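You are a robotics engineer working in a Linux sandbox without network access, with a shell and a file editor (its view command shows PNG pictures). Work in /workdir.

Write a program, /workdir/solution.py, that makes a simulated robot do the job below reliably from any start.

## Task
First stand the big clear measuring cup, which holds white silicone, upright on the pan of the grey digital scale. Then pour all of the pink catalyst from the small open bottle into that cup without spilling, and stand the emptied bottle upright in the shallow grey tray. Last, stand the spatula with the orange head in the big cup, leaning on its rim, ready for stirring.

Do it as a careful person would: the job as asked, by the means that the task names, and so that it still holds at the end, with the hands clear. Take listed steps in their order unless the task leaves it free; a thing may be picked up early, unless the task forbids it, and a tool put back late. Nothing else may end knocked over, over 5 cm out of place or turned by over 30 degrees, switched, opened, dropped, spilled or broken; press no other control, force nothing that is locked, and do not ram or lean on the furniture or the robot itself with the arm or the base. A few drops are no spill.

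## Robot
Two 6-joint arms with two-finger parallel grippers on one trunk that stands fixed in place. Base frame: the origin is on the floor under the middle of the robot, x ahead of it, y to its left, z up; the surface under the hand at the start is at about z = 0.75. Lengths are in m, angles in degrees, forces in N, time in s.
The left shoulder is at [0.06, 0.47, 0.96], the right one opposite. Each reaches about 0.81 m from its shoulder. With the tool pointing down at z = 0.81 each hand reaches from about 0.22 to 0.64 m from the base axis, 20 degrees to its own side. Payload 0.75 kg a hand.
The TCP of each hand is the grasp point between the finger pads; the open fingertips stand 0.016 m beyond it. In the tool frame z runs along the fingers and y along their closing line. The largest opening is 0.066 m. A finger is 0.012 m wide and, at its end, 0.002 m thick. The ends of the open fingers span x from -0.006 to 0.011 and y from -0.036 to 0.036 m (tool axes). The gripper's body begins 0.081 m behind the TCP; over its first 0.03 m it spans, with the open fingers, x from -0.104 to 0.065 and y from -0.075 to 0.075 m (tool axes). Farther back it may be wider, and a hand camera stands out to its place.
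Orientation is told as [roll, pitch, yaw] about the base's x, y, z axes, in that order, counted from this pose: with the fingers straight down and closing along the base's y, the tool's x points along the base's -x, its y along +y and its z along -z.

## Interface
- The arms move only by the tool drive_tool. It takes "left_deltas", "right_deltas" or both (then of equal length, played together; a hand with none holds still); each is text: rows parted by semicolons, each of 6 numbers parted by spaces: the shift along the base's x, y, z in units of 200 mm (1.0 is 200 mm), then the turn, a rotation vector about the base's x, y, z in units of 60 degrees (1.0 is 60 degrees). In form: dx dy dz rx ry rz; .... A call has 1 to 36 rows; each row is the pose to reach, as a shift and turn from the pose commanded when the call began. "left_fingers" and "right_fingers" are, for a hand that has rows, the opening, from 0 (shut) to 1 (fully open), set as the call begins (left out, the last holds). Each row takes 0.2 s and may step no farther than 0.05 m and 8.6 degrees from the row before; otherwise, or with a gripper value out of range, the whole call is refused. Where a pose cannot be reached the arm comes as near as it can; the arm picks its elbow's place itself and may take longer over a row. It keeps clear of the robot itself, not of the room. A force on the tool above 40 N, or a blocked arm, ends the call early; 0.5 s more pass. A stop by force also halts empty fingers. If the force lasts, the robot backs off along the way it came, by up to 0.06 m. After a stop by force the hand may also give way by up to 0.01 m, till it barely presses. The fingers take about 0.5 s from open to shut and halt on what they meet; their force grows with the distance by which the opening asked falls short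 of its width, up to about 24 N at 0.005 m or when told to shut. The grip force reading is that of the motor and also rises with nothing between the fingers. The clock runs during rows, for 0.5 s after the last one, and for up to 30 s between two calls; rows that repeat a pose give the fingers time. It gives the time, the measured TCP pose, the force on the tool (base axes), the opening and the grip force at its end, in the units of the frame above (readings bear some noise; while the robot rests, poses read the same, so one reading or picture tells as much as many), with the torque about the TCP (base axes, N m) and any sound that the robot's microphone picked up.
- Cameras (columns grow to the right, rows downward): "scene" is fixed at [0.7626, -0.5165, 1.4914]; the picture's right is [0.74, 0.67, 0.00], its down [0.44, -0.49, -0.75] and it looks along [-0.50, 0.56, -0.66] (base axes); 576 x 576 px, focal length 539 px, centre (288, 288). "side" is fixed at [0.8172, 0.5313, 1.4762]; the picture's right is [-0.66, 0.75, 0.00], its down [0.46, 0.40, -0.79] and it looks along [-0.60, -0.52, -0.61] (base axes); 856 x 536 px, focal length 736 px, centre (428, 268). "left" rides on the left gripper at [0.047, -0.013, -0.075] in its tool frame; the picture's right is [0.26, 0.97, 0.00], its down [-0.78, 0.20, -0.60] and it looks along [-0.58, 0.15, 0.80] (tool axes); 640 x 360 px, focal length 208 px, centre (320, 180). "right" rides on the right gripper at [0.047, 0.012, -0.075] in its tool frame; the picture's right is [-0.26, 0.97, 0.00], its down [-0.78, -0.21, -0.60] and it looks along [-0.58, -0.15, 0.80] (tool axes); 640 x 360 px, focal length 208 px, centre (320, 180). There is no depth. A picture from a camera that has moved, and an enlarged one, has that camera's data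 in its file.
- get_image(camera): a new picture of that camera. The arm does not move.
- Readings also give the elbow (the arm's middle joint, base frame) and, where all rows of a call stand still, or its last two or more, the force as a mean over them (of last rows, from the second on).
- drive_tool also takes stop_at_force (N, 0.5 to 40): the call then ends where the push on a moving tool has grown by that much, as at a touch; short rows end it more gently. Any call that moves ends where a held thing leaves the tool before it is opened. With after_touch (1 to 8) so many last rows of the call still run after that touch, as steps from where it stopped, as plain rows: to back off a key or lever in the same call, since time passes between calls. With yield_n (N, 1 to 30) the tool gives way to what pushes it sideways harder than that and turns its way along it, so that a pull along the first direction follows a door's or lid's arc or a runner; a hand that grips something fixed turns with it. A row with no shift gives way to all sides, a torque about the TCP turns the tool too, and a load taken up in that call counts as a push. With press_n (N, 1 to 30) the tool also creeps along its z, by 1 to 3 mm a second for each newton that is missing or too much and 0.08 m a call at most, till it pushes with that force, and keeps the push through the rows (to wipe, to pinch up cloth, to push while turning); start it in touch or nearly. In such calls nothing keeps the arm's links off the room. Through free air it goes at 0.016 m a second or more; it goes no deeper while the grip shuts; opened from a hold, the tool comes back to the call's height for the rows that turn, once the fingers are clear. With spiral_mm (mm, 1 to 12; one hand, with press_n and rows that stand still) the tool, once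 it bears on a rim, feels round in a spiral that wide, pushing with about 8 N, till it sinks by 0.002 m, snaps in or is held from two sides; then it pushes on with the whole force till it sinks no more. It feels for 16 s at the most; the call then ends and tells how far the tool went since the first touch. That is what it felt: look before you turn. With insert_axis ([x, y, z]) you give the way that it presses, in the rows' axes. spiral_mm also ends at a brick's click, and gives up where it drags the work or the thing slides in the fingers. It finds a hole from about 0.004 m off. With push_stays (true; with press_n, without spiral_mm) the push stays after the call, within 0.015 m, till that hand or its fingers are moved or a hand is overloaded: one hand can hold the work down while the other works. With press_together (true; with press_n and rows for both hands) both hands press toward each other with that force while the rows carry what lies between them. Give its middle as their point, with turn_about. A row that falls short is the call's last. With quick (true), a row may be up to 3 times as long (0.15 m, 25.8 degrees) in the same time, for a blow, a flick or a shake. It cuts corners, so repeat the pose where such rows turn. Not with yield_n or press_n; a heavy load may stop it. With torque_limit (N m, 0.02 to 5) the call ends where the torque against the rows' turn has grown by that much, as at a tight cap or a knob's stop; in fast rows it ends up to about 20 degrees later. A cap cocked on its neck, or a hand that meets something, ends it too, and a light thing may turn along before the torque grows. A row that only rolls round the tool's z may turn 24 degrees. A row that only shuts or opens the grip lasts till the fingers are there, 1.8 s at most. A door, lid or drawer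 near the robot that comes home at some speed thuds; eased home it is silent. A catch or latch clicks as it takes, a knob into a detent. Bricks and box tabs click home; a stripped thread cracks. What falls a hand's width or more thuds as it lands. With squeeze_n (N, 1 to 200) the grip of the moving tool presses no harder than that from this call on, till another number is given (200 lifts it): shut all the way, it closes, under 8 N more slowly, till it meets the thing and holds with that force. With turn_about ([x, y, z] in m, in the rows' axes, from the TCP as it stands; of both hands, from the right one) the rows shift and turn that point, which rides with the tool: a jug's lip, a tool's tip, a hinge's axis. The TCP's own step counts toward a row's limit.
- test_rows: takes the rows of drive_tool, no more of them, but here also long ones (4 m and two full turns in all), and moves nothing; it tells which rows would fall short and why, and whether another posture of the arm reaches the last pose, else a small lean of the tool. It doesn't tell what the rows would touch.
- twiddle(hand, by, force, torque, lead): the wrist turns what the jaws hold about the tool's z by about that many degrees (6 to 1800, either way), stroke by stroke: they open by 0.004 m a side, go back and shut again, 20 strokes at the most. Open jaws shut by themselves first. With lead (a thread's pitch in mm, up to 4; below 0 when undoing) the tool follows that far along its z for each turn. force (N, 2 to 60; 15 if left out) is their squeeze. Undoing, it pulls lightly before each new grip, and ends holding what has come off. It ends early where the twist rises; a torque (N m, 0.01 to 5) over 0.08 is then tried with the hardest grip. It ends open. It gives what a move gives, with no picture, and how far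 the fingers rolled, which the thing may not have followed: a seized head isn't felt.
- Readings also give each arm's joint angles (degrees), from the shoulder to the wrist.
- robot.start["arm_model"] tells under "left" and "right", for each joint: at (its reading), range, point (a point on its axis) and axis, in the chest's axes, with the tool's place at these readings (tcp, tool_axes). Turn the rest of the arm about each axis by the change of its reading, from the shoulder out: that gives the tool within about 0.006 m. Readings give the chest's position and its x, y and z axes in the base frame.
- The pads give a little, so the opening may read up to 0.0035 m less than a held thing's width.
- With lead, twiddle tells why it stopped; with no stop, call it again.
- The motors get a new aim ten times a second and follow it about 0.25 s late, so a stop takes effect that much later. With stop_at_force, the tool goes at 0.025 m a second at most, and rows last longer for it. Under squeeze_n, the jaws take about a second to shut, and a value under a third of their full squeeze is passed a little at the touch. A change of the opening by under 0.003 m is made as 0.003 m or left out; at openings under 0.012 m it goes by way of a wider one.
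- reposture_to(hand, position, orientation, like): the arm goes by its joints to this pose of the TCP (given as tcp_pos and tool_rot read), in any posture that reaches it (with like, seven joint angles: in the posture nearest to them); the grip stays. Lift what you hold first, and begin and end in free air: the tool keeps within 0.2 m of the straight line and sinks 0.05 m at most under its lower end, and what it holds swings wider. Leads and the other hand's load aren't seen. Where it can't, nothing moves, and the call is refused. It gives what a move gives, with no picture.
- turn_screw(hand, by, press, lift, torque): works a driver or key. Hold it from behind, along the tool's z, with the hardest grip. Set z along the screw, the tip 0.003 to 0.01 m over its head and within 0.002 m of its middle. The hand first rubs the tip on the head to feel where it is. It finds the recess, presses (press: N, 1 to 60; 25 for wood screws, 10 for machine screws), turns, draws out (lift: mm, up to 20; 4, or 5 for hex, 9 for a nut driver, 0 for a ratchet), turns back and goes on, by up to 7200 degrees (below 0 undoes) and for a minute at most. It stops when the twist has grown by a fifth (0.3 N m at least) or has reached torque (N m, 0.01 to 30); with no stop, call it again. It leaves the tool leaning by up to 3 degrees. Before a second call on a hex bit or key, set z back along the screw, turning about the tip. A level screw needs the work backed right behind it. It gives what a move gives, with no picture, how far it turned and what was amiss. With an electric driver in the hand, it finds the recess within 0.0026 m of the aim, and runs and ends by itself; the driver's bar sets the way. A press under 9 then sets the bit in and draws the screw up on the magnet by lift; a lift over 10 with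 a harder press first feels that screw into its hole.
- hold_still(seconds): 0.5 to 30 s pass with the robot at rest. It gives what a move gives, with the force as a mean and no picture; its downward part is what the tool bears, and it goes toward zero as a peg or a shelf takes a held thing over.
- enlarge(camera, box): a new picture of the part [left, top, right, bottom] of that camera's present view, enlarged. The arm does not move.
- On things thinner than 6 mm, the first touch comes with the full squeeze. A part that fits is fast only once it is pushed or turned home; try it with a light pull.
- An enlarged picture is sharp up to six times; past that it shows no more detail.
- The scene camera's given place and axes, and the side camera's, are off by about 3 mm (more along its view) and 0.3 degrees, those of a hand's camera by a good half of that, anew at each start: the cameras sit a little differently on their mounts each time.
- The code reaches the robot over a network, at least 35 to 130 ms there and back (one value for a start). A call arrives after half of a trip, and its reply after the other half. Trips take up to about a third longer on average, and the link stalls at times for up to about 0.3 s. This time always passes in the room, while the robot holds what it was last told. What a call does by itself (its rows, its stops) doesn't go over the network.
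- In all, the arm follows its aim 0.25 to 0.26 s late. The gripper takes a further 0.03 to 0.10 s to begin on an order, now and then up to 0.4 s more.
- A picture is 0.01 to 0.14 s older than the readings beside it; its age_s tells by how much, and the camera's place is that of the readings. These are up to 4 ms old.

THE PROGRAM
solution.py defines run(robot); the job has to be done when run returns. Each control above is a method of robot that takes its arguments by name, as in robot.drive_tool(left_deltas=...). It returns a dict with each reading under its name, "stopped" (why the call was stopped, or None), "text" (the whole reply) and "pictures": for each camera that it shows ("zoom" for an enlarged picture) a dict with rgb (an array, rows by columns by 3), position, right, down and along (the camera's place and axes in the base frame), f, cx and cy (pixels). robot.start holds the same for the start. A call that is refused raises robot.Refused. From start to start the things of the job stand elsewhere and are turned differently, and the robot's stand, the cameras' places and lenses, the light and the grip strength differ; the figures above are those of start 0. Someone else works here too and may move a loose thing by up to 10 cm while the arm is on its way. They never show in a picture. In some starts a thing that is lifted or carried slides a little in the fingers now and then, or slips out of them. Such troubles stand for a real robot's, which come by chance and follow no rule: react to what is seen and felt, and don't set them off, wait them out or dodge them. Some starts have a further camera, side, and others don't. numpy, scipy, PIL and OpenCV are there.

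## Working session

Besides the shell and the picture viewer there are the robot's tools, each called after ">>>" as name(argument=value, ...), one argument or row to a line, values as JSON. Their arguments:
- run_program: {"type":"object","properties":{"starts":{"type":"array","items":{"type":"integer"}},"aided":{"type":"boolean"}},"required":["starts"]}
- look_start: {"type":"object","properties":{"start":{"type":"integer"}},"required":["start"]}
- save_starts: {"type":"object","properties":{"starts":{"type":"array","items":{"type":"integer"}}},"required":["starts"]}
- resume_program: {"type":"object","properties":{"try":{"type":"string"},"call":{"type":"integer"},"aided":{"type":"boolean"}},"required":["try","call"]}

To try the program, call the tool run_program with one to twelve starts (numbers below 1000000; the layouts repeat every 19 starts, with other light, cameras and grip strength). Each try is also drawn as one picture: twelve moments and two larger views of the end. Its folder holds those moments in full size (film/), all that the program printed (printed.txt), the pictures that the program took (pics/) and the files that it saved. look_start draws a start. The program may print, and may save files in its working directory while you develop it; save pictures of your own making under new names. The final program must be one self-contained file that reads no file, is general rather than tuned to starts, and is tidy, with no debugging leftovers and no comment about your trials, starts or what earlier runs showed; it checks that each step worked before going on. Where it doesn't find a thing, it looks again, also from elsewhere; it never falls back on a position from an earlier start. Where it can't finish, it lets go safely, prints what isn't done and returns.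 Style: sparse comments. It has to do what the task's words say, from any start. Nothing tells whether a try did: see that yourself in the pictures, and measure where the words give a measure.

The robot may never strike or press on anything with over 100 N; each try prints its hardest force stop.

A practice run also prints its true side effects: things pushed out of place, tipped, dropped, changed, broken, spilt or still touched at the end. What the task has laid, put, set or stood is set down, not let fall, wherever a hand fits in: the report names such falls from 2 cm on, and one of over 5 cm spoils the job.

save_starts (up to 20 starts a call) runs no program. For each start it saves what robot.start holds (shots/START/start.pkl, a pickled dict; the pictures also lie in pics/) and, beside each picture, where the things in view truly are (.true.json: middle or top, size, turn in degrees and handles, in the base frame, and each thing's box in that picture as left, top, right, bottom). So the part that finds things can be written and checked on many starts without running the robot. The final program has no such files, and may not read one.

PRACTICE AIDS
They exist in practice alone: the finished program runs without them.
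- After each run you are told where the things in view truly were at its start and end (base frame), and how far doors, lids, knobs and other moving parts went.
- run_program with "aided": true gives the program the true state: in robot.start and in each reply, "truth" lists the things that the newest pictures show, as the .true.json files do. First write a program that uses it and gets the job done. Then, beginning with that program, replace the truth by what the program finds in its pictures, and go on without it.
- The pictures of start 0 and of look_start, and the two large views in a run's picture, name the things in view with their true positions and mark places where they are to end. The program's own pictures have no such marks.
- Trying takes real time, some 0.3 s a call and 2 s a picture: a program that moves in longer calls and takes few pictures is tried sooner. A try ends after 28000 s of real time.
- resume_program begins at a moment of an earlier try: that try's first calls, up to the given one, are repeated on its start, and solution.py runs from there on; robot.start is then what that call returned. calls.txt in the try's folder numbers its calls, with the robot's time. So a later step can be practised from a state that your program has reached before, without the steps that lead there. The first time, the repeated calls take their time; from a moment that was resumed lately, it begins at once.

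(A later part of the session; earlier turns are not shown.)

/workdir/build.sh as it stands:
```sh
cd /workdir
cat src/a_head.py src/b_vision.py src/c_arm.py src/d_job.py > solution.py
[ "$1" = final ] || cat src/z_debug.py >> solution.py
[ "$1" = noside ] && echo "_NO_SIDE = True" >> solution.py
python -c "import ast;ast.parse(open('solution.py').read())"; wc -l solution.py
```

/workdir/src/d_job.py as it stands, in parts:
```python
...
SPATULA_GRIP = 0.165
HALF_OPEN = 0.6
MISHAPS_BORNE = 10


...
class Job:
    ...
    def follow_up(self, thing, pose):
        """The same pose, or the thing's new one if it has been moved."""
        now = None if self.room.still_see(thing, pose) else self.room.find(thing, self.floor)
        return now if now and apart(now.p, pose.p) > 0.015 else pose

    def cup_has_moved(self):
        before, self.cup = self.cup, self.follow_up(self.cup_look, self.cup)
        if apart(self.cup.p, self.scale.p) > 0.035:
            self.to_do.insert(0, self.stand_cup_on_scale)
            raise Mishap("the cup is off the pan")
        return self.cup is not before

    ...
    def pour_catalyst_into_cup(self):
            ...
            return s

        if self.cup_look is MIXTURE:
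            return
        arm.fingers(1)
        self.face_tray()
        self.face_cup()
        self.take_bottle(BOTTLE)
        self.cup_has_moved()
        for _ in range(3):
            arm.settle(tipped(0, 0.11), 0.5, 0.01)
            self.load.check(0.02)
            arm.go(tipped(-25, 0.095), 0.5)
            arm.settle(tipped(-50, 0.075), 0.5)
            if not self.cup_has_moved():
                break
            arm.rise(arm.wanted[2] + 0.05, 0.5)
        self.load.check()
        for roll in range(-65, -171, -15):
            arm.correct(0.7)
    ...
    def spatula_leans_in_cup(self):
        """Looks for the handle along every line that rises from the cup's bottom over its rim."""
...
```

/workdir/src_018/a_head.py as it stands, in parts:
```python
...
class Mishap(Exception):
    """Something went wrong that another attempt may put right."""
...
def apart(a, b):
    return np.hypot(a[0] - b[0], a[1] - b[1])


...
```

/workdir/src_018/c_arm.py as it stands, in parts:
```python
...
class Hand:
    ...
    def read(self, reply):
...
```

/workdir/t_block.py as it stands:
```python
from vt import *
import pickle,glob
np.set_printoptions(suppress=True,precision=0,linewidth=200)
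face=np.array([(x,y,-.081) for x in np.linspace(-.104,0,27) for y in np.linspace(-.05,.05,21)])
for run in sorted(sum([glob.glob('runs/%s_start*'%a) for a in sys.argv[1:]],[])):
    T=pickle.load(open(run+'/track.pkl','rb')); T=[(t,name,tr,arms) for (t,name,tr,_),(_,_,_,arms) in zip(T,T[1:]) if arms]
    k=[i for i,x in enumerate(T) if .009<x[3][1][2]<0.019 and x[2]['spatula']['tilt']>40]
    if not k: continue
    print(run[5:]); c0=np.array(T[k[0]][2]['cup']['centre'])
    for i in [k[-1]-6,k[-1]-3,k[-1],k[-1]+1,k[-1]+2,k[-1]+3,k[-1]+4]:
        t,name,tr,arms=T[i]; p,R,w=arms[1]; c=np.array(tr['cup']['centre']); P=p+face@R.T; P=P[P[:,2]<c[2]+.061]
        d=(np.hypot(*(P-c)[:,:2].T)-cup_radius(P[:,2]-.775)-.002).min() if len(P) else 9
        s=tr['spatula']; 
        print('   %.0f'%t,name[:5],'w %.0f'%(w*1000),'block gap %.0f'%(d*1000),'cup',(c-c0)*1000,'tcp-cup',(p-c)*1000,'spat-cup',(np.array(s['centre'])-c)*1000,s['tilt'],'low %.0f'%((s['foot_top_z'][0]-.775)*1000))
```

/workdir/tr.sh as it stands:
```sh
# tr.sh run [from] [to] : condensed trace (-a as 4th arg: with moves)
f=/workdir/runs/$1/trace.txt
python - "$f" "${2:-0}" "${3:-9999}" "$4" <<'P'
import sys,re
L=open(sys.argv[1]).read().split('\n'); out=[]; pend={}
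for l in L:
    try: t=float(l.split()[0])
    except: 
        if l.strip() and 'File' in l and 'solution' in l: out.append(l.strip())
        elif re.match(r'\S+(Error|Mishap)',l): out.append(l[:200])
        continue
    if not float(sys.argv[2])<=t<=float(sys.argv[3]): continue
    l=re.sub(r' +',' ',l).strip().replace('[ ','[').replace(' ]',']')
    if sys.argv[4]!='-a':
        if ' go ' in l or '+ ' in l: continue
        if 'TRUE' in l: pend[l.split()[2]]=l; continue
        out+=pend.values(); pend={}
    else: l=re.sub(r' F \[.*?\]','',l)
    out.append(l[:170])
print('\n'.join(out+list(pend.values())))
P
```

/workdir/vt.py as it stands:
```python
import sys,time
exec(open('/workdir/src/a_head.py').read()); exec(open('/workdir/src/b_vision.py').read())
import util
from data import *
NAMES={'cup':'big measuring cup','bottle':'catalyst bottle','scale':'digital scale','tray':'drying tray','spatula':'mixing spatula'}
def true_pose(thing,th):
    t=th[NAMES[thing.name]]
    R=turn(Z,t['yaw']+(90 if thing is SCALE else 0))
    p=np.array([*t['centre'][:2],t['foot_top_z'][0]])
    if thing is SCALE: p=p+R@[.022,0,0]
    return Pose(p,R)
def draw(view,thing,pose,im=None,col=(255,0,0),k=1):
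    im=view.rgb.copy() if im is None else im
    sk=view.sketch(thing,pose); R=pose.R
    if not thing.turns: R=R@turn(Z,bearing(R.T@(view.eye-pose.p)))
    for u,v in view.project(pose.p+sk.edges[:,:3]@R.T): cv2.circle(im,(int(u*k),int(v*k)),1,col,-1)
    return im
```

```bash
cd /workdir && python - <<'E'
s=open('src/d_job.py').read()
s=s.replace("""        self.cup_has_moved()
        if not self.spatula_leans_in_cup():
            raise Mishap("the spatula does not stand in the cup")
""","""        self.cup = self.follow_up(self.cup_look, self.cup)
        if not self.spatula_leans_in_cup():
            raise Mishap("the spatula does not stand in the cup")
        if apart(self.cup.p, self.scale.p) > OFF_PAN:
            print("Not done: the cup has not stayed on the pan")
""")
s=s.replace("if apart(self.cup.p, self.scale.p) > 0.035:","if apart(self.cup.p, self.scale.p) > OFF_PAN:")
s=s.replace("HALF_OPEN = 0.6\n","HALF_OPEN = 0.6\nOFF_PAN = 0.035\n")
open('src/d_job.py','w').write(s)
E
sh build.sh
```

```text
1150 solution.py
```

>>> run_program(
  starts=[39,42,47,46,48,49],
  aided=true,
)

```text
start 39: the program ran to its end; ended at 307 s after 219 calls; force stops 0; side effects: none; picture: runs/023_start39/film.png
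truly, at the start (base frame, m): big measuring cup middle [0.449, 0.359, 0.811], turned 70.0 degrees; scale pan top [0.392, 0.1, 0.775], turned -88.0 degrees; catalyst bottle middle [0.414, -0.042, 0.804], turned 171.0 degrees; drying tray middle [0.29, -0.08, 0.761], turned -90.0 degrees; mixing spatula middle [0.314, -0.274, 0.754], turned -136.0 degrees; scale power key middle [0.301, 0.147, 0.772], slid to -0.0 (shut 0.0, open 0.002); hot glue stick middle [0.28, -0.575, 0.755], turned -15.0 degrees; hot glue stick middle [0.27, -0.605, 0.755], turned -2.0 degrees; scale tare key middle [0.301, 0.053, 0.772], slid to -0.0 (shut 0.0, open 0.002); digital scale middle [0.37, 0.1, 0.762], turned -90.0 degrees; used stick with cured rubber on it middle [0.4, -0.6, 0.751], turned -78.0 degrees
truly, at the end (base frame, m): big measuring cup middle [0.4, 0.115, 0.836], turned 41.0 degrees; scale pan top [0.392, 0.1, 0.775], turned -88.0 degrees; catalyst bottle middle [0.298, -0.079, 0.808], turned 179.0 degrees; drying tray middle [0.291, -0.078, 0.761], turned -90.0 degrees; mixing spatula middle [0.426, 0.113, 0.874], turned 177.0 degrees; hot glue stick middle [0.28, -0.575, 0.755], turned -15.0 degrees; hot glue stick middle [0.27, -0.605, 0.755], turned -2.0 degrees; used stick with cured rubber on it middle [0.4, -0.6, 0.751], turned -78.0 degrees; silicone can cap middle [0.61, -0.236, 0.92], turned -82.0 degrees; small measuring cup middle [0.58, -0.425, 0.788], turned -70.0 degrees; scale power key middle [0.301, 0.147, 0.772], slid to -0.0 (shut 0.0, open 0.002); can of silicone middle [0.615, -0.268, 0.843], turned -82.0 degrees; glue gun trigger middle [0.31, -0.747, 0.766], turned to -0.0 degrees (shut 0.0, open 20.0)
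truly, parts that move: scale power key slides from 0 (shut) to 2 (open) mm: -0 at the start, -0 to -0 on the way, -0 at the end; scale tare key slides from 0 (shut) to 2 (open) mm: -0 at the start, -0 to -0 on the way, -0 at the end; glue gun trigger turns from 0 (shut) to 20 (open) degrees: -0 at the start, -0 to -0 on the way, -0 at the end
t 302.6 real 1387 pics 70 done 4 []

start 42: the program ran to its end; ended at 315 s after 224 calls; force stops 0; side effects: none; picture: runs/023_start42/film.png
truly, at the start (base frame, m): big measuring cup middle [0.468, 0.412, 0.811], turned 40.0 degrees; scale pan top [0.442, 0.15, 0.775], turned -88.0 degrees; catalyst bottle middle [0.502, -0.075, 0.804], turned -4.0 degrees; drying tray middle [0.325, -0.022, 0.761], turned 15.0 degrees; mixing spatula middle [0.499, -0.264, 0.754], turned -162.0 degrees; scale power key middle [0.351, 0.197, 0.772], slid to -0.0 (shut 0.0, open 0.002); hot glue stick middle [0.33, -0.525, 0.755], turned -15.0 degrees; hot glue stick middle [0.32, -0.555, 0.755], turned -2.0 degrees; scale tare key middle [0.351, 0.103, 0.772], slid to -0.0 (shut 0.0, open 0.002); digital scale middle [0.42, 0.15, 0.762], turned -90.0 degrees; used stick with cured rubber on it middle [0.45, -0.55, 0.751], turned -78.0 degrees
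truly, at the end (base frame, m): big measuring cup middle [0.463, 0.158, 0.836], turned 14.0 degrees; scale pan top [0.442, 0.15, 0.775], turned -88.0 degrees; catalyst bottle middle [0.327, -0.019, 0.808], turned 13.0 degrees; drying tray middle [0.325, -0.021, 0.761], turned 15.0 degrees; mixing spatula middle [0.486, 0.17, 0.874], turned -155.0 degrees; hot glue stick middle [0.33, -0.525, 0.755], turned -15.0 degrees; hot glue stick middle [0.32, -0.555, 0.755], turned -2.0 degrees; used stick with cured rubber on it middle [0.45, -0.55, 0.751], turned -78.0 degrees; scale power key middle [0.351, 0.197, 0.772], slid to -0.0 (shut 0.0, open 0.002); glue gun trigger middle [0.36, -0.697, 0.766], turned to -0.0 degrees (shut 0.0, open 20.0); cordless glue gun middle [0.353, -0.705, 0.766], turned -70.0 degrees; digital scale middle [0.42, 0.15, 0.762], turned -90.0 degrees; small measuring cup middle [0.63, -0.375, 0.788], turned -70.0 degrees
truly, parts that move: scale power key slides from 0 (shut) to 2 (open) mm: -0 at the start, -0 to -0 on the way, -0 at the end; scale tare key slides from 0 (shut) to 2 (open) mm: -0 at the start, -0 to -0 on the way, -0 at the end; glue gun trigger turns from 0 (shut) to 20 (open) degrees: -0 at the start, -0 to -0 on the way, -0 at the end
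t 310.4 real 1379 pics 78 done 4 []

start 47: the program ran to its end; ended at 311 s after 214 calls; force stops 0; side effects: none; picture: runs/023_start47/film.png
truly, at the start (base frame, m): big measuring cup middle [0.302, 0.36, 0.811], turned -105.0 degrees; scale pan top [0.392, 0.15, 0.775], turned -88.0 degrees; catalyst bottle middle [0.506, 0.091, 0.804], turned 121.0 degrees; drying tray middle [0.365, -0.024, 0.761], turned -9.0 degrees; mixing spatula middle [0.353, -0.187, 0.754], turned -171.0 degrees; scale power key middle [0.301, 0.197, 0.772], slid to -0.0 (shut 0.0, open 0.002); digital scale middle [0.37, 0.15, 0.762], turned -90.0 degrees; scale tare key middle [0.301, 0.103, 0.772], slid to -0.0 (shut 0.0, open 0.002); hot glue stick middle [0.28, -0.525, 0.755], turned -15.0 degrees; hot glue stick middle [0.27, -0.555, 0.755], turned -2.0 degrees; used stick with cured rubber on it middle [0.4, -0.55, 0.751], turned -78.0 degrees
truly, at the end (base frame, m): big measuring cup middle [0.397, 0.166, 0.836], turned -125.0 degrees; scale pan top [0.392, 0.15, 0.775], turned -88.0 degrees; catalyst bottle middle [0.365, -0.029, 0.808], turned 127.0 degrees; drying tray middle [0.366, -0.023, 0.761], turned -9.0 degrees; mixing spatula middle [0.399, 0.192, 0.874], turned -93.0 degrees; hot glue stick middle [0.28, -0.525, 0.755], turned -15.0 degrees; hot glue stick middle [0.27, -0.555, 0.755], turned -2.0 degrees; used stick with cured rubber on it middle [0.4, -0.55, 0.751], turned -78.0 degrees; scale power key middle [0.301, 0.197, 0.772], slid to -0.0 (shut 0.0, open 0.002); small measuring cup middle [0.58, -0.375, 0.788], turned -70.0 degrees; glue gun trigger middle [0.31, -0.697, 0.766], turned to -0.0 degrees (shut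 0.0, open 20.0); cordless glue gun middle [0.303, -0.705, 0.766], turned -70.0 degrees; silicone can cap middle [0.61, -0.186, 0.92], turned -82.0 degrees; digital scale middle [0.37, 0.15, 0.762], turned -90.0 degrees; can of silicone middle [0.615, -0.218, 0.843], turned -82.0 degrees; scale tare key middle [0.301, 0.103, 0.772], slid to -0.0 (shut 0.0, open 0.002)
truly, parts that move: scale power key slides from 0 (shut) to 2 (open) mm: -0 at the start, -0 to -0 on the way, -0 at the end; scale tare key slides from 0 (shut) to 2 (open) mm: -0 at the start, -0 to -0 on the way, -0 at the end; glue gun trigger turns from 0 (shut) to 20 (open) degrees: -0 at the start, -0 to -0 on the way, -0 at the end
t 306.2 real 1444 pics 80 done 4 []

start 46: the program ran to its end; ended at 338 s after 250 calls; force stops 0; side effects: none; picture: runs/023_start46/film.png
truly, at the start (base frame, m): big measuring cup middle [0.486, 0.244, 0.811], turned 167.0 degrees; scale pan top [0.392, 0.05, 0.775], turned -88.0 degrees; catalyst bottle middle [0.544, -0.073, 0.804], turned -124.0 degrees; drying tray middle [0.409, -0.137, 0.761], turned 101.0 degrees; mixing spatula middle [0.281, -0.357, 0.754], turned -55.0 degrees; scale power key middle [0.301, 0.097, 0.772], slid to -0.0 (shut 0.0, open 0.002); scale tare key middle [0.301, 0.003, 0.772], slid to -0.0 (shut 0.0, open 0.002); digital scale middle [0.37, 0.05, 0.762], turned -90.0 degrees; silicone can cap middle [0.61, -0.286, 0.92], turned -82.0 degrees
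truly, at the end (base frame, m): big measuring cup middle [0.383, 0.041, 0.836], turned 149.0 degrees; scale pan top [0.392, 0.05, 0.775], turned -88.0 degrees; catalyst bottle middle [0.418, -0.139, 0.808], turned -117.0 degrees; drying tray middle [0.411, -0.135, 0.761], turned 101.0 degrees; mixing spatula middle [0.374, 0.016, 0.874], turned 66.0 degrees; silicone can cap middle [0.61, -0.286, 0.92], turned -82.0 degrees; hot glue stick middle [0.28, -0.625, 0.755], turned -15.0 degrees; hot glue stick middle [0.27, -0.655, 0.755], turned -2.0 degrees; used stick with cured rubber on it middle [0.4, -0.65, 0.751], turned -78.0 degrees; small measuring cup middle [0.58, -0.475, 0.788], turned -70.0 degrees; can of silicone middle [0.615, -0.318, 0.843], turned -82.0 degrees; microfibre cloth middle [0.565, 0.568, 0.761], its own corners [[0.489, 0.651, 0.753], [0.486, 0.641, 0.759], [0.473, 0.636, 0.762], [0.495, 0.652, 0.77]], 27% lying open; notebook middle [0.315, 0.735, 0.756], turned 7.0 degrees
truly, parts that move: scale power key slides from 0 (shut) to 2 (open) mm: -0 at the start, -0 to -0 on the way, -0 at the end; scale tare key slides from 0 (shut) to 2 (open) mm: -0 at the start, -0 to -0 on the way, -0 at the end; glue gun trigger turns from 0 (shut) to 20 (open) degrees: -0 at the start, -0 to -0 on the way, -0 at the end
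t 337.7 real 1601 pics 78 done 4 ['240.9 spatula is not between the fingers']

start 48: the program ran to its end; ended at 294 s after 209 calls; force stops 0; side effects: none; picture: runs/023_start48/film.png
truly, at the start (base frame, m): big measuring cup middle [0.322, 0.272, 0.811], turned 116.0 degrees; scale pan top [0.392, 0.1, 0.775], turned -88.0 degrees; catalyst bottle middle [0.425, -0.048, 0.804], turned 72.0 degrees; drying tray middle [0.373, -0.161, 0.761], turned -11.0 degrees; mixing spatula middle [0.445, -0.326, 0.754], turned -172.0 degrees; scale tare key middle [0.301, 0.053, 0.772], slid to -0.0 (shut 0.0, open 0.002); scale power key middle [0.301, 0.147, 0.772], slid to -0.0 (shut 0.0, open 0.002); digital scale middle [0.37, 0.1, 0.762], turned -90.0 degrees; silicone can cap middle [0.61, -0.236, 0.92], turned -82.0 degrees
truly, at the end (base frame, m): big measuring cup middle [0.417, 0.111, 0.836], turned 117.0 degrees; scale pan top [0.392, 0.1, 0.775], turned -88.0 degrees; catalyst bottle middle [0.377, -0.159, 0.808], turned 68.0 degrees; drying tray middle [0.374, -0.16, 0.761], turned -11.0 degrees; mixing spatula middle [0.442, 0.119, 0.874], turned -163.0 degrees; hot glue stick middle [0.28, -0.575, 0.755], turned -15.0 degrees; hot glue stick middle [0.27, -0.605, 0.755], turned -2.0 degrees; used stick with cured rubber on it middle [0.4, -0.6, 0.751], turned -78.0 degrees; silicone can cap middle [0.61, -0.236, 0.92], turned -82.0 degrees; small measuring cup middle [0.58, -0.425, 0.788], turned -70.0 degrees; scale power key middle [0.301, 0.147, 0.772], slid to -0.0 (shut 0.0, open 0.002); can of silicone middle [0.615, -0.268, 0.843], turned -82.0 degrees; glue gun trigger middle [0.31, -0.747, 0.766], turned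 to -0.0 degrees (shut 0.0, open 20.0)
truly, parts that move: scale tare key slides from 0 (shut) to 2 (open) mm: -0 at the start, -0 to -0 on the way, -0 at the end; scale power key slides from 0 (shut) to 2 (open) mm: -0 at the start, -0 to -0 on the way, -0 at the end; glue gun trigger turns from 0 (shut) to 20 (open) degrees: -0 at the start, -0 to -0 on the way, -0 at the end; degasser door turns from 0 (shut) to 105 (open) degrees: 0 at the start, 0 to 0 on the way, 0 at the end
t 289.3 real 1209 pics 76 done 4 []

start 49: the program ran to its end; ended at 632 s after 529 calls; force stops 0; side effects: catalyst bottle tipped; spilled 43 ml or g; catalyst bottle was dropped, not set down; something was spilt; picture: runs/023_start49/film.png
truly, at the start (base frame, m): big measuring cup middle [0.516, 0.272, 0.811], turned -69.0 degrees; scale pan top [0.392, 0.1, 0.775], turned -88.0 degrees; catalyst bottle middle [0.501, -0.09, 0.804], turned 34.0 degrees; drying tray middle [0.301, -0.087, 0.761], turned 87.0 degrees; mixing spatula middle [0.296, -0.307, 0.754], turned 77.0 degrees; scale power key middle [0.301, 0.147, 0.772], slid to -0.0 (shut 0.0, open 0.002); scale tare key middle [0.301, 0.053, 0.772], slid to -0.0 (shut 0.0, open 0.002); digital scale middle [0.37, 0.1, 0.762], turned -90.0 degrees; silicone can cap middle [0.61, -0.236, 0.92], turned -82.0 degrees
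truly, at the end (base frame, m): big measuring cup middle [0.396, 0.094, 0.836], turned -83.0 degrees; scale pan top [0.392, 0.1, 0.775], turned -88.0 degrees; catalyst bottle middle [0.456, -0.097, 0.772], turned 70.0 degrees; drying tray middle [0.301, -0.087, 0.761], turned 87.0 degrees; mixing spatula middle [0.296, -0.307, 0.754], turned 77.0 degrees; hot glue stick middle [0.28, -0.575, 0.755], turned -15.0 degrees; hot glue stick middle [0.27, -0.605, 0.755], turned -2.0 degrees; used stick with cured rubber on it middle [0.4, -0.6, 0.751], turned -78.0 degrees; silicone can cap middle [0.61, -0.236, 0.92], turned -82.0 degrees; small measuring cup middle [0.58, -0.425, 0.788], turned -70.0 degrees; scale power key middle [0.301, 0.147, 0.772], slid to -0.0 (shut 0.0, open 0.002); can of silicone middle [0.615, -0.268, 0.843], turned -82.0 degrees; glue gun trigger middle [0.31, -0.747, 0.766], turned to -0.0 degrees (shut 0.0, open 20.0)
truly, parts that move: scale power key slides from 0 (shut) to 2 (open) mm: -0 at the start, -0 to -0 on the way, -0 at the end; scale tare key slides from 0 (shut) to 2 (open) mm: -0 at the start, -0 to -0 on the way, -0 at the end; glue gun trigger turns from 0 (shut) to 20 (open) degrees: -0 at the start, -0 to -0 on the way, -0 at the end
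Not done: pour catalyst into cup, stand bottle in tray, stand spatula in cup (the bottle is not where it was)
t 632.0 real 4076 pics 358 done 1 ['141.6 MISHAP stopped in row 14 (right hand): the held thing ', '196.3 bottle is not where it was', '251.5 bottle is not where it was', '309.3 bottle is not where it was', '367.5 bottle is not where it was']
```

```bash
cd /workdir; sh tr.sh 023_start49 105 200 -a | head -90; python t_block.py 023
```

```text
105.0 go r [0.279 -0.122 1.06 25. -160.] err [1.4 -8.4 -16.3] off [-1. 1. 0. -0. -0.] w 0.0659 q [58 -18 0 134 1 1 -162] #80
106.6 go r [0.37 0.049 1.06 5. -160.] err [4.3 -11.1 -4.3] off [0. 0. 3. 0. 0.] w 0.0659 q [59 17 0 104 0 -24 -161] #81
108.1 go r [0.37 0.049 0.995 5. -160.] err [1.3 4.6 8.6] off [-4. 11. 7. -3. 4.] w 0.0659 q [60 26 0 105 0 -37 -156] #82
109.1 go r [0.37 0.049 0.995 5. -160.] err [-1.2 1. -0.8] off [-6. 7. -1. -1. 4.] w 0.0659 q [60 26 0 106 0 -38 -156] #83
109.1 fit 35 right cup 0.70 seen 0.74 [0.395 0.095 0.783] up [0.1 -0.9] yaw 0
109.1 learn right [-0.9 -0.2 0.1 -0.9 1.3 -3.5] [0.2 -1.8 2.4 0.8 0.3 -1.5]
109.1 fit 35 right cup 0.73 seen 0.74 [0.396 0.091 0.78] up [-0.2 -0.7] yaw -0
109.1 sight cup [0.396 0.09 0.78]
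111.2 fingers right 1 0.0659
111.2 fit 38 scene+ bottle 1.31 seen 1.00 [0.5 -0.093 0.75] up [0. 0.] yaw 0
111.2 fit 39 side+ bottle 1.33 seen 1.00 [0.501 -0.091 0.75] up [0. 0.] yaw 0
111.2 find bottle [0.5 -0.092 0.75]
116.6 go r [0.37 0.049 1.06 5. -160.] err [1.2 -0.1 -35.8] off [-6. 7. -1. -1. 4.] w 0.0659 q [60 21 0 104 0 -28 -156] #90
119.4 go r [0.423 -0.158 1.06 36. 0.] err [5.2 -7.3 -13.6] off [0. 0. 3. 0. 0.] w 0.0659 q [41 -4 0 112 1 20 -1] #91
122.0 go r [0.423 -0.158 0.835 36. 0.] err [-3.2 -2.3 15.4] off [-5. 7. 17. -3. 5.] w 0.0659 q [42 20 0 129 0 -26 4] #92
123.0 go r [0.423 -0.158 0.835 36. 0.] err [-4.2 -2.8 -5.] off [-2. 10. 1. -2. 4.] w 0.0659 q [42 24 0 129 0 -27 4] #93
123.0 fit 40 right bottle 1.09 seen 1.00 [0.505 -0.09 0.754] up [-0.1 -0.8] yaw -0
123.0 learn right [-0.8 -0.1 0.3 -0.9 1.2 -3.7] [-0.6 -1.5 2.4 2.4 0.5 -1.3]
123.0 fit 40 right bottle 1.08 seen 1.00 [0.502 -0.09 0.751] up [0.1 -0.5] yaw 0
123.0 sight bottle [0.502 -0.091 0.751]
125.4 go r [0.463 -0.125 0.821 36. 0.] err [-6.3 -1.9 -7.3] off [-2. 10. 1. -2. 4.] w 0.0659 q [42 32 0 116 0 -23 4] #95
126.4 go r [0.463 -0.125 0.821 36. 0.] err [-0.9 -0.4 -5.2] off [4. 12. 9. -2. 4.] w 0.0659 q [41 32 0 115 0 -21 4] #96
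127.4 go r [0.463 -0.125 0.821 36. 0.] err [0.2 0.5 -3.4] off [5. 12. 14. -3. 4.] w 0.0659 q [41 32 0 115 0 -22 4] #97
127.4 fit 41 right bottle 1.20 seen 1.00 [0.502 -0.091 0.751] up [0.4 -0.5] yaw 0
127.4 sight bottle [0.502 -0.092 0.751]
130.1 go r [0.508 -0.087 0.803 36. 0.] err [1.9 -0.2 3.3] off [5. 12. 14. -3. 4.] w 0.0659 q [41 40 0 100 -1 -16 5] #99
131.2 go r [0.508 -0.087 0.803 36. 0.] err [2.1 -1.6 1.] off [3. 12. 10. -2. 4.] w 0.0659 q [41 40 0 100 0 -16 5] #100
131.2 fit 42 right empty bottle 1.01 seen 0.93 [0.502 -0.092 0.752] up [0.8 -0.2] yaw 0
131.2 sight empty bottle [0.503 -0.092 0.752]
133.5 fingers right 0 0.0392
133.5 fit 43 right empty bottle 1.00 seen 0.88 [0.049 0.002 0.022] up [-47. -1.3] yaw -123
135.8 TRUE bottle [0.5, -0.093, 0.81] yaw 34.0 tilt 1
135.8 go r [0.508 -0.087 0.832 36. 0.] err [0.5 -3.3 -22.1] off [3. 12. 10. -2. 4.] w 0.0392 q [41 39 0 100 2 -12 3] #104
137.2 TRUE bottle [0.501, -0.088, 0.832] yaw 34.0 tilt 1
137.2 go r [0.508 -0.087 0.832 36. 0.] err [1.5 1.4 0.4] off [3. 15. 33. -4. 5.] w 0.0392 q [41 36 0 100 0 -12 4] #105
137.2 fit 44 right empty bottle 1.01 seen 0.86 [0.048 0.001 0.024] up [-46.1 -0.9] yaw -124
141.6 TRUE bottle [0.456, -0.097, 0.772] yaw 70.0 tilt 90
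141.6 !! drive_tool stopped in row 14 (right hand): the held thing left the tool; the commanded pose is now the measured one {'heard': 'thud'}
141.6 MISHAP stopped in row 14 (right hand): the held thing left the tool; the commanded pose is now the measured one
143.4 fingers right 1 0.0659
144.8 go r [0.506 -0.106 1.06 35.063 4.24] err [1.7 0.7 -19.1] off [-2. 10. 2. 0. 0.] w 0.0659 q [40 14 0 90 1 23 3] #109
147.1 go r [0.296 -0.428 1.08 90. 0.] err [-0.4 -7. -1.2] off [0. 0. 3. 0. 0.] w 0.0659 q [10 -21 0 108 0 94 0] #110
148.5 fingers right 1 0.0659
149.9 fingers right 1 0.0659
149.9 fit 47 scene+ bottle 0.48 seen 0.40 [0.6 -0.229 0.75] up [0. 0.] yaw 0
149.9 fit 48 side+ bottle 0.35 seen 1.00 [0.585 -0.241 0.75] up [0. 0.] yaw 0
149.9 fit 49 scene+ bottle 0.34 seen 1.00 [0.481 -0.115 0.75] up [0. 0.] yaw 0
149.9 fit 50 side+ bottle 0.34 seen 0.97 [0.502 -0.133 0.75] up [0. 0.] yaw 0
149.9 find bottle None
149.9 fit 53 scene+ bottle 0.48 seen 0.40 [0.599 -0.23 0.75] up [0. 0.] yaw 0
149.9 fit 54 side+ bottle 0.33 seen 1.00 [0.586 -0.244 0.75] up [0. 0.] yaw 0
149.9 fit 55 scene+ bottle 0.33 seen 1.00 [0.481 -0.115 0.75] up [0. 0.] yaw 0
149.9 fit 56 side+ bottle 0.37 seen 0.97 [0.502 -0.132 0.75] up [0. 0.] yaw 0
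149.9 find bottle None
149.9 fit 57 scene+ bottle 0.42 seen 1.00 [0.438 -0.103 0.75] up [0. 0.] yaw 0
149.9 fit 57 scene+ bottle 0.51 seen 1.00 [0.452 -0.065 0.75] up [0. 0.] yaw 0
149.9 fit 57 scene+ bottle 0.31 seen 1.00 [0.317 -0.223 0.75] up [0. 0.] yaw 0
149.9 fit 58 scene+ bottle 0.33 seen 1.00 [0.39 0.112 0.775] up [0. 0.] yaw 0
149.9 fit 58 scene+ bottle 0.28 seen 0.95 [0.453 0.162 0.775] up [0. 0.] yaw 0
149.9 fit 58 scene+ bottle 0.30 seen 1.00 [0.36 -0.02 0.75] up [0. 0.] yaw 0
149.9 fit 59 scene+ bottle 0.30 seen 1.00 [0.317 -0.222 0.75] up [0. 0.] yaw 0
149.9 fit 59 scene+ bottle 0.22 seen 1.00 [0.36 -0.242 0.75] up [0. 0.] yaw 0
149.9 fit 59 scene+ bottle 0.25 seen 1.00 [0.388 -0.54 0.75] up [0. 0.] yaw 0
149.9 fit 60 scene+ bottle 0.32 seen 1.00 [0.395 0.114 0.775] up [0. 0.] yaw 0
149.9 fit 60 scene+ bottle 0.30 seen 1.00 [0.455 0.162 0.775] up [0. 0.] yaw 0
149.9 fit 60 scene+ bottle 0.28 seen 1.00 [0.362 -0.02 0.75] up [0. 0.] yaw 0
149.9 fit 61 scene+ bottle 0.52 seen 1.00 [0.452 -0.065 0.75] up [0. 0.] yaw 0
149.9 fit 61 scene+ bottle 0.43 seen 1.00 [0.438 -0.103 0.75] up [0. 0.] yaw 0
149.9 fit 61 scene+ bottle 0.56 seen 0.41 [0.6 -0.229 0.75] up [0. 0.] yaw 0
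149.9 fit 62 scene+ bottle 0.48 seen 0.40 [0.599 -0.23 0.75] up [0. 0.] yaw 0
149.9 fit 63 scene+ bottle 0.41 seen 1.00 [0.438 -0.103 0.75] up [0. 0.] yaw 0
149.9 fit 63 scene+ bottle 0.48 seen 1.00 [0.452 -0.066 0.75] up [0. 0.] yaw 0
149.9 fit 63 scene+ bottle 0.54 seen 0.38 [0.6 -0.229 0.75] up [0. 0.] yaw 0
149.9 fit 64 scene+ bottle 0.58 seen 0.40 [0.6 -0.229 0.75] up [0. 0.] yaw 0
149.9 fit 65 scene+ bottle 0.48 seen 0.40 [0.599 -0.23 0.75] up [0. 0.] yaw 0
149.9 fit 64 scene+ bottle 0.32 seen 1.00 [0.316 -0.222 0.75] up [0. 0.] yaw 0
149.9 fit 64 scene+ bottle 0.43 seen 1.00 [0.438 -0.103 0.75] up [0. 0.] yaw 0
149.9 fit 66 scene+ bottle 0.49 seen 1.00 [0.452 -0.065 0.75] up [0. 0.] yaw 0
149.9 fit 66 scene+ bottle 0.31 seen 1.00 [0.456 0.161 0.775] up [0. 0.] yaw 0
149.9 fit 66 scene+ bottle 0.40 seen 1.00 [0.437 -0.105 0.75] up [0. 0.] yaw 0
149.9 fit 67 side+ bottle 0.47 seen 0.93 [0.496 -0.138 0.75] up [0. 0.] yaw 0
149.9 fit 67 side+ bottle 0.33 seen 0.87 [0.58 -0.137 0.75] up [0. 0.] yaw 0
149.9 fit 67 side+ bottle 0.38 seen 0.78 [0.448 0.035 0.75] up [0. 0.] yaw 0
149.9 fit 68 side+ bottle 0.40 seen 0.08 [0.509 0.545 0.75] up [0. 0.] yaw 0
149.9 fit 68 side+ bottle 0.33 seen 0.72 [0.448 0.034 0.75] up [0. 0.] yaw 0
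149.9 fit 68 side+ bottle 0.23 seen 1.00 [0.443 0.128 0.775] up [0. 0.] yaw 0
149.9 fit 69 side+ bottle 0.48 seen 0.99 [0.496 -0.138 0.75] up [0. 0.] yaw 0
149.9 fit 69 side+ bottle 0.42 seen 0.70 [0.616 -0.325 0.75] up [0. 0.] yaw 0
149.9 fit 69 side+ bottle 0.46 seen 0.58 [0.585 -0.244 0.75] up [0. 0.] yaw 0
149.9 fit 70 side+ bottle 0.26 seen 1.00 [0.51 0.546 0.75] up [0. 0.] yaw 0
023_start39
   282 drive w 14 block gap 29 cup [0. 0. 0.] tcp-cup [ -5.  37. 109.] spat-cup [-2. 29. 52.] 69 low 8
   285 drive w 14 block gap 27 cup [0. 0. 0.] tcp-cup [ -5.  38. 105.] spat-cup [-1. 29. 49.] 69 low 5
   288 drive w 14 block gap 26 cup [0. 0. 0.] tcp-cup [ -5.  38. 104.] spat-cup [-1. 29. 47.] 69 low 3
   290 drive w 24 block gap 37 cup [ 2. 11.  0.] tcp-cup [ -7.  27. 103.] spat-cup [ 2. 20. 47.] 63 low 8
   291 drive w 39 block gap 54 cup [11. 25.  0.] tcp-cup [-16.  12. 102.] spat-cup [26. -2. 39.] 58 low 4
   294 hold_ w 39 block gap 54 cup [11. 25.  0.] tcp-cup [-16.  12. 102.] spat-cup [26. -2. 39.] 58 low 4
   296 drive w 39 block gap 9000 cup [11. 25.  0.] tcp-cup [-27.  22. 155.] spat-cup [26. -2. 39.] 58 low 4
023_start42
   290 drive w 14 block gap 28 cup [0. 0. 0.] tcp-cup [ 42.  11. 113.] spat-cup [25.  9. 59.] 68 low 15
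   293 drive w 14 block gap 26 cup [0. 0. 0.] tcp-cup [ 42.  12. 106.] spat-cup [25.  8. 53.] 68 low 10
   296 drive w 14 block gap 23 cup [0. 0. 0.] tcp-cup [ 42.  12. 104.] spat-cup [26. 10. 50.] 68 low 6
   297 drive w 23 block gap 31 cup [8. 3. 0.] tcp-cup [ 34.   9. 103.] spat-cup [12.  3. 48.] 69 low 5
   299 drive w 40 block gap 44 cup [19. 12.  0.] tcp-cup [ 22.   1. 103.] spat-cup [25.  8. 42.] 59 low 7
   301 hold_ w 40 block gap 47 cup [22. 14.  0.] tcp-cup [ 19.  -1. 103.] spat-cup [23. 12. 38.] 58 low 4
   304 drive w 40 block gap 9000 cup [22. 14.  0.] tcp-cup [ 33.  -4. 154.] spat-cup [23. 12. 38.] 58 low 4
023_start46
   316 drive w 13 block gap 25 cup [0. 0. 0.] tcp-cup [ -1.  39. 106.] spat-cup [-2. 26. 51.] 67 low 8
   319 drive w 13 block gap 23 cup [0. 0. 0.] tcp-cup [ -1.  39. 103.] spat-cup [-2. 27. 48.] 67 low 5
   322 drive w 13 block gap 22 cup [0. 0. 0.] tcp-cup [ -0.  40. 102.] spat-cup [-1. 28. 46.] 68 low 3
   325 drive w 23 block gap 24 cup [0. 2. 0.] tcp-cup [ -1.  38. 102.] spat-cup [-3. 13. 47.] 68 low 4
   326 drive w 40 block gap 24 cup [0. 2. 0.] tcp-cup [ -1.  38. 102.] spat-cup [-14.  -2.  59.] 70 low 15
   329 hold_ w 40 block gap 29 cup [3. 6. 0.] tcp-cup [ -4.  34. 102.] spat-cup [ 0. 27. 44.] 66 low 3
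   332 drive w 40 block gap 9000 cup [1. 7. 0.] tcp-cup [-13.  41. 154.] spat-cup [-15.  -1.  48.] 69 low 5
023_start47
   285 drive w 13 block gap 40 cup [0. 0. 0.] tcp-cup [ 33.   7. 122.] spat-cup [24.  9. 62.] 69 low 18
   288 drive w 13 block gap 33 cup [0. 0. 0.] tcp-cup [ 32.  13. 111.] spat-cup [22. 15. 52.] 68 low 8
   292 drive w 13 block gap 32 cup [0. 0. 0.] tcp-cup [ 32.  14. 111.] spat-cup [22. 15. 52.] 68 low 8
   293 drive w 23 block gap 50 cup [ 6. 18.  0.] tcp-cup [ 26.  -4. 111.] spat-cup [ 3. 30. 46.] 57 low 13
   295 drive w 39 block gap 57 cup [ 6. 26.  0.] tcp-cup [ 26. -12. 110.] spat-cup [ 2. 26. 38.] 58 low 4
   297 hold_ w 39 block gap 57 cup [ 6. 26.  0.] tcp-cup [ 26. -12. 110.] spat-cup [ 2. 26. 38.] 58 low 4
   300 drive w 39 block gap 9000 cup [ 6. 26.  0.] tcp-cup [ 41. -17. 160.] spat-cup [ 2. 26. 38.] 58 low 4
023_start48
   268 drive w 13 block gap 9000 cup [0. 0. 0.] tcp-cup [ 26. -23. 177.] spat-cup [ 22. -12. 126.] 83 low 77
   272 drive w 13 block gap 55 cup [0. 0. 0.] tcp-cup [ 30.  -8. 122.] spat-cup [22. -3. 70.] 75 low 24
   275 drive w 13 block gap 54 cup [0. 0. 0.] tcp-cup [ 31.  -7. 122.] spat-cup [22. -3. 70.] 75 low 24
   277 drive w 23 block gap 64 cup [13.  3. -1.] tcp-cup [ 17.  -9. 123.] spat-cup [16.  0. 46.] 65 low 5
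   278 drive w 39 block gap 84 cup [27. 18. -1.] tcp-cup [  3. -25. 123.] spat-cup [25.  8. 38.] 58 low 4
   281 hold_ w 39 block gap 84 cup [27. 18. -1.] tcp-cup [  3. -25. 123.] spat-cup [25.  8. 38.] 58 low 4
   284 drive w 39 block gap 9000 cup [27. 18. -1.] tcp-cup [ 16. -29. 182.] spat-cup [25.  8. 38.] 58 low 4
```

```bash
cd /workdir && for r in 019 020 021 022; do echo == $r; head -c 2500 runs/${r}_start15/printed.txt; done; grep -h "fingers right 0 0.0[34]" runs/*/trace.txt | awk '{print $5}' | sort | uniq -c
```

```text
== 019
start t 290.7 w 0.0134 tcp [0.429, 0.0809, 0.9474] F [-1.9, -3.3, 4.2] cup [0.444, 0.045, 0.836] 0 spat [0.442, 0.068, 0.886] 75 -85.0 0.778
0.25 t 292.5 w 0.0163 tcp [0.429, 0.0808, 0.9473] F [1.6, 1.4, -0.2] cup [0.445, 0.059, 0.836] 0 spat [0.445, 0.091, 0.884] 64 -89.0 0.783
0.3 t 293.9 w 0.0194 tcp [0.429, 0.0809, 0.9475] F [-0.8, 0.0, 2.3] cup [0.446, 0.062, 0.836] 0 spat [0.436, 0.086, 0.874] 58 -68.0 0.779
0.35 t 294.8 w 0.0235 tcp [0.429, 0.0809, 0.9475] F [1.3, 2.1, -0.9] cup [0.446, 0.062, 0.836] 0 spat [0.436, 0.086, 0.874] 58 -68.0 0.779
0.45 t 295.7 w 0.0294 tcp [0.429, 0.0807, 0.9469] F [-3.1, -3.9, -1.9] cup [0.446, 0.062, 0.836] 0 spat [0.436, 0.086, 0.874] 58 -68.0 0.779
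0.6 t 297.0 w 0.0394 tcp [0.429, 0.0808, 0.9469] F [-0.1, 2.4, -1.5] cup [0.446, 0.062, 0.836] 0 spat [0.436, 0.086, 0.874] 58 -68.0 0.779
== 020
lean w 0.0134 tcp [0.4332, 0.0836, 0.9448] F [-9.0, -15.4, 3.5] cup [0.444, 0.045, 0.836] 0 spat [0.444, 0.068, 0.884] 70 -92.0 0.778
lean w 0.0134 tcp [0.4376, 0.0875, 0.9423] F [-11.2, -14.6, 2.7] cup [0.444, 0.045, 0.836] 0 spat [0.446, 0.068, 0.882] 66 -95.0 0.779
lean w 0.0134 tcp [0.4452, 0.0911, 0.9422] F [-10.8, -16.5, 0.6] cup [0.452, 0.037, 0.837] 1 spat [0.455, 0.067, 0.884] 63 -90.0 0.784
0.35 w 0.0235 tcp [0.4449, 0.092, 0.941] F [-8.2, -11.0, 2.6] cup [0.452, 0.039, 0.836] 0 spat [0.452, 0.05, 0.887] 70 -70.0 0.781
0.6 w 0.0394 tcp [0.4449, 0.0922, 0.9409] F [-9.1, -12.5, 3.4] cup [0.452, 0.042, 0.836] 0 spat [0.454, 0.068, 0.874] 58 -95.0 0.779
== 021
lean w 0.0134 tcp [0.433, 0.0861, 0.9449] F [-10.7, -14.9, 3.4] cup [0.444, 0.045, 0.836] 0 spat [0.444, 0.07, 0.884] 70 -92.0 0.778
lean w 0.0134 tcp [0.4391, 0.0925, 0.9424] F [-11.5, -14.9, 2.6] cup [0.444, 0.045, 0.836] 0 spat [0.447, 0.073, 0.882] 66 -96.0 0.779
0.35 w 0.0235 tcp [0.4406, 0.0919, 0.9415] F [-8.6, -14.4, 1.6] cup [0.444, 0.045, 0.836] 0 spat [0.441, 0.039, 0.889] 78 -36.0 0.781
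0.6 w 0.0394 tcp [0.4398, 0.0924, 0.9411] F [-6.1, -7.8, 2.9] cup [0.444, 0.046, 0.836] 0 spat [0.44, 0.077, 0.888] 72 -85.0 0.782
== 022
Traceback (most recent call last):
  File "solution.py", line 10, in run
    robot.drive_tool(right_deltas=rows,turn_about=[0.008,-0.034,-0.162]); show('lean')
                                                                          ~~~~^^^^^^^^
  File "solution.py", line 6, in show
    print(tag,r['t'],'cup',c['centre'],c['tilt'],'spat',s['centre'],s['tilt'],s['yaw'],s['foot_top_z'])
              ~^^^^^
KeyError: 't'
      1 0.0374
      1 0.0392
      2 0.0395
      1 0.0396
      2 0.0399
      1 0.04
      4 0.0401
      1 0.0403
      1 0.0404
      2 0.0405
      2 0.0406
      3 0.0407
      2 0.0408
      2 0.0409
      1 0.0421
      1 0.0426
      2 0.0427
      1 0.0428
      3 0.043
```

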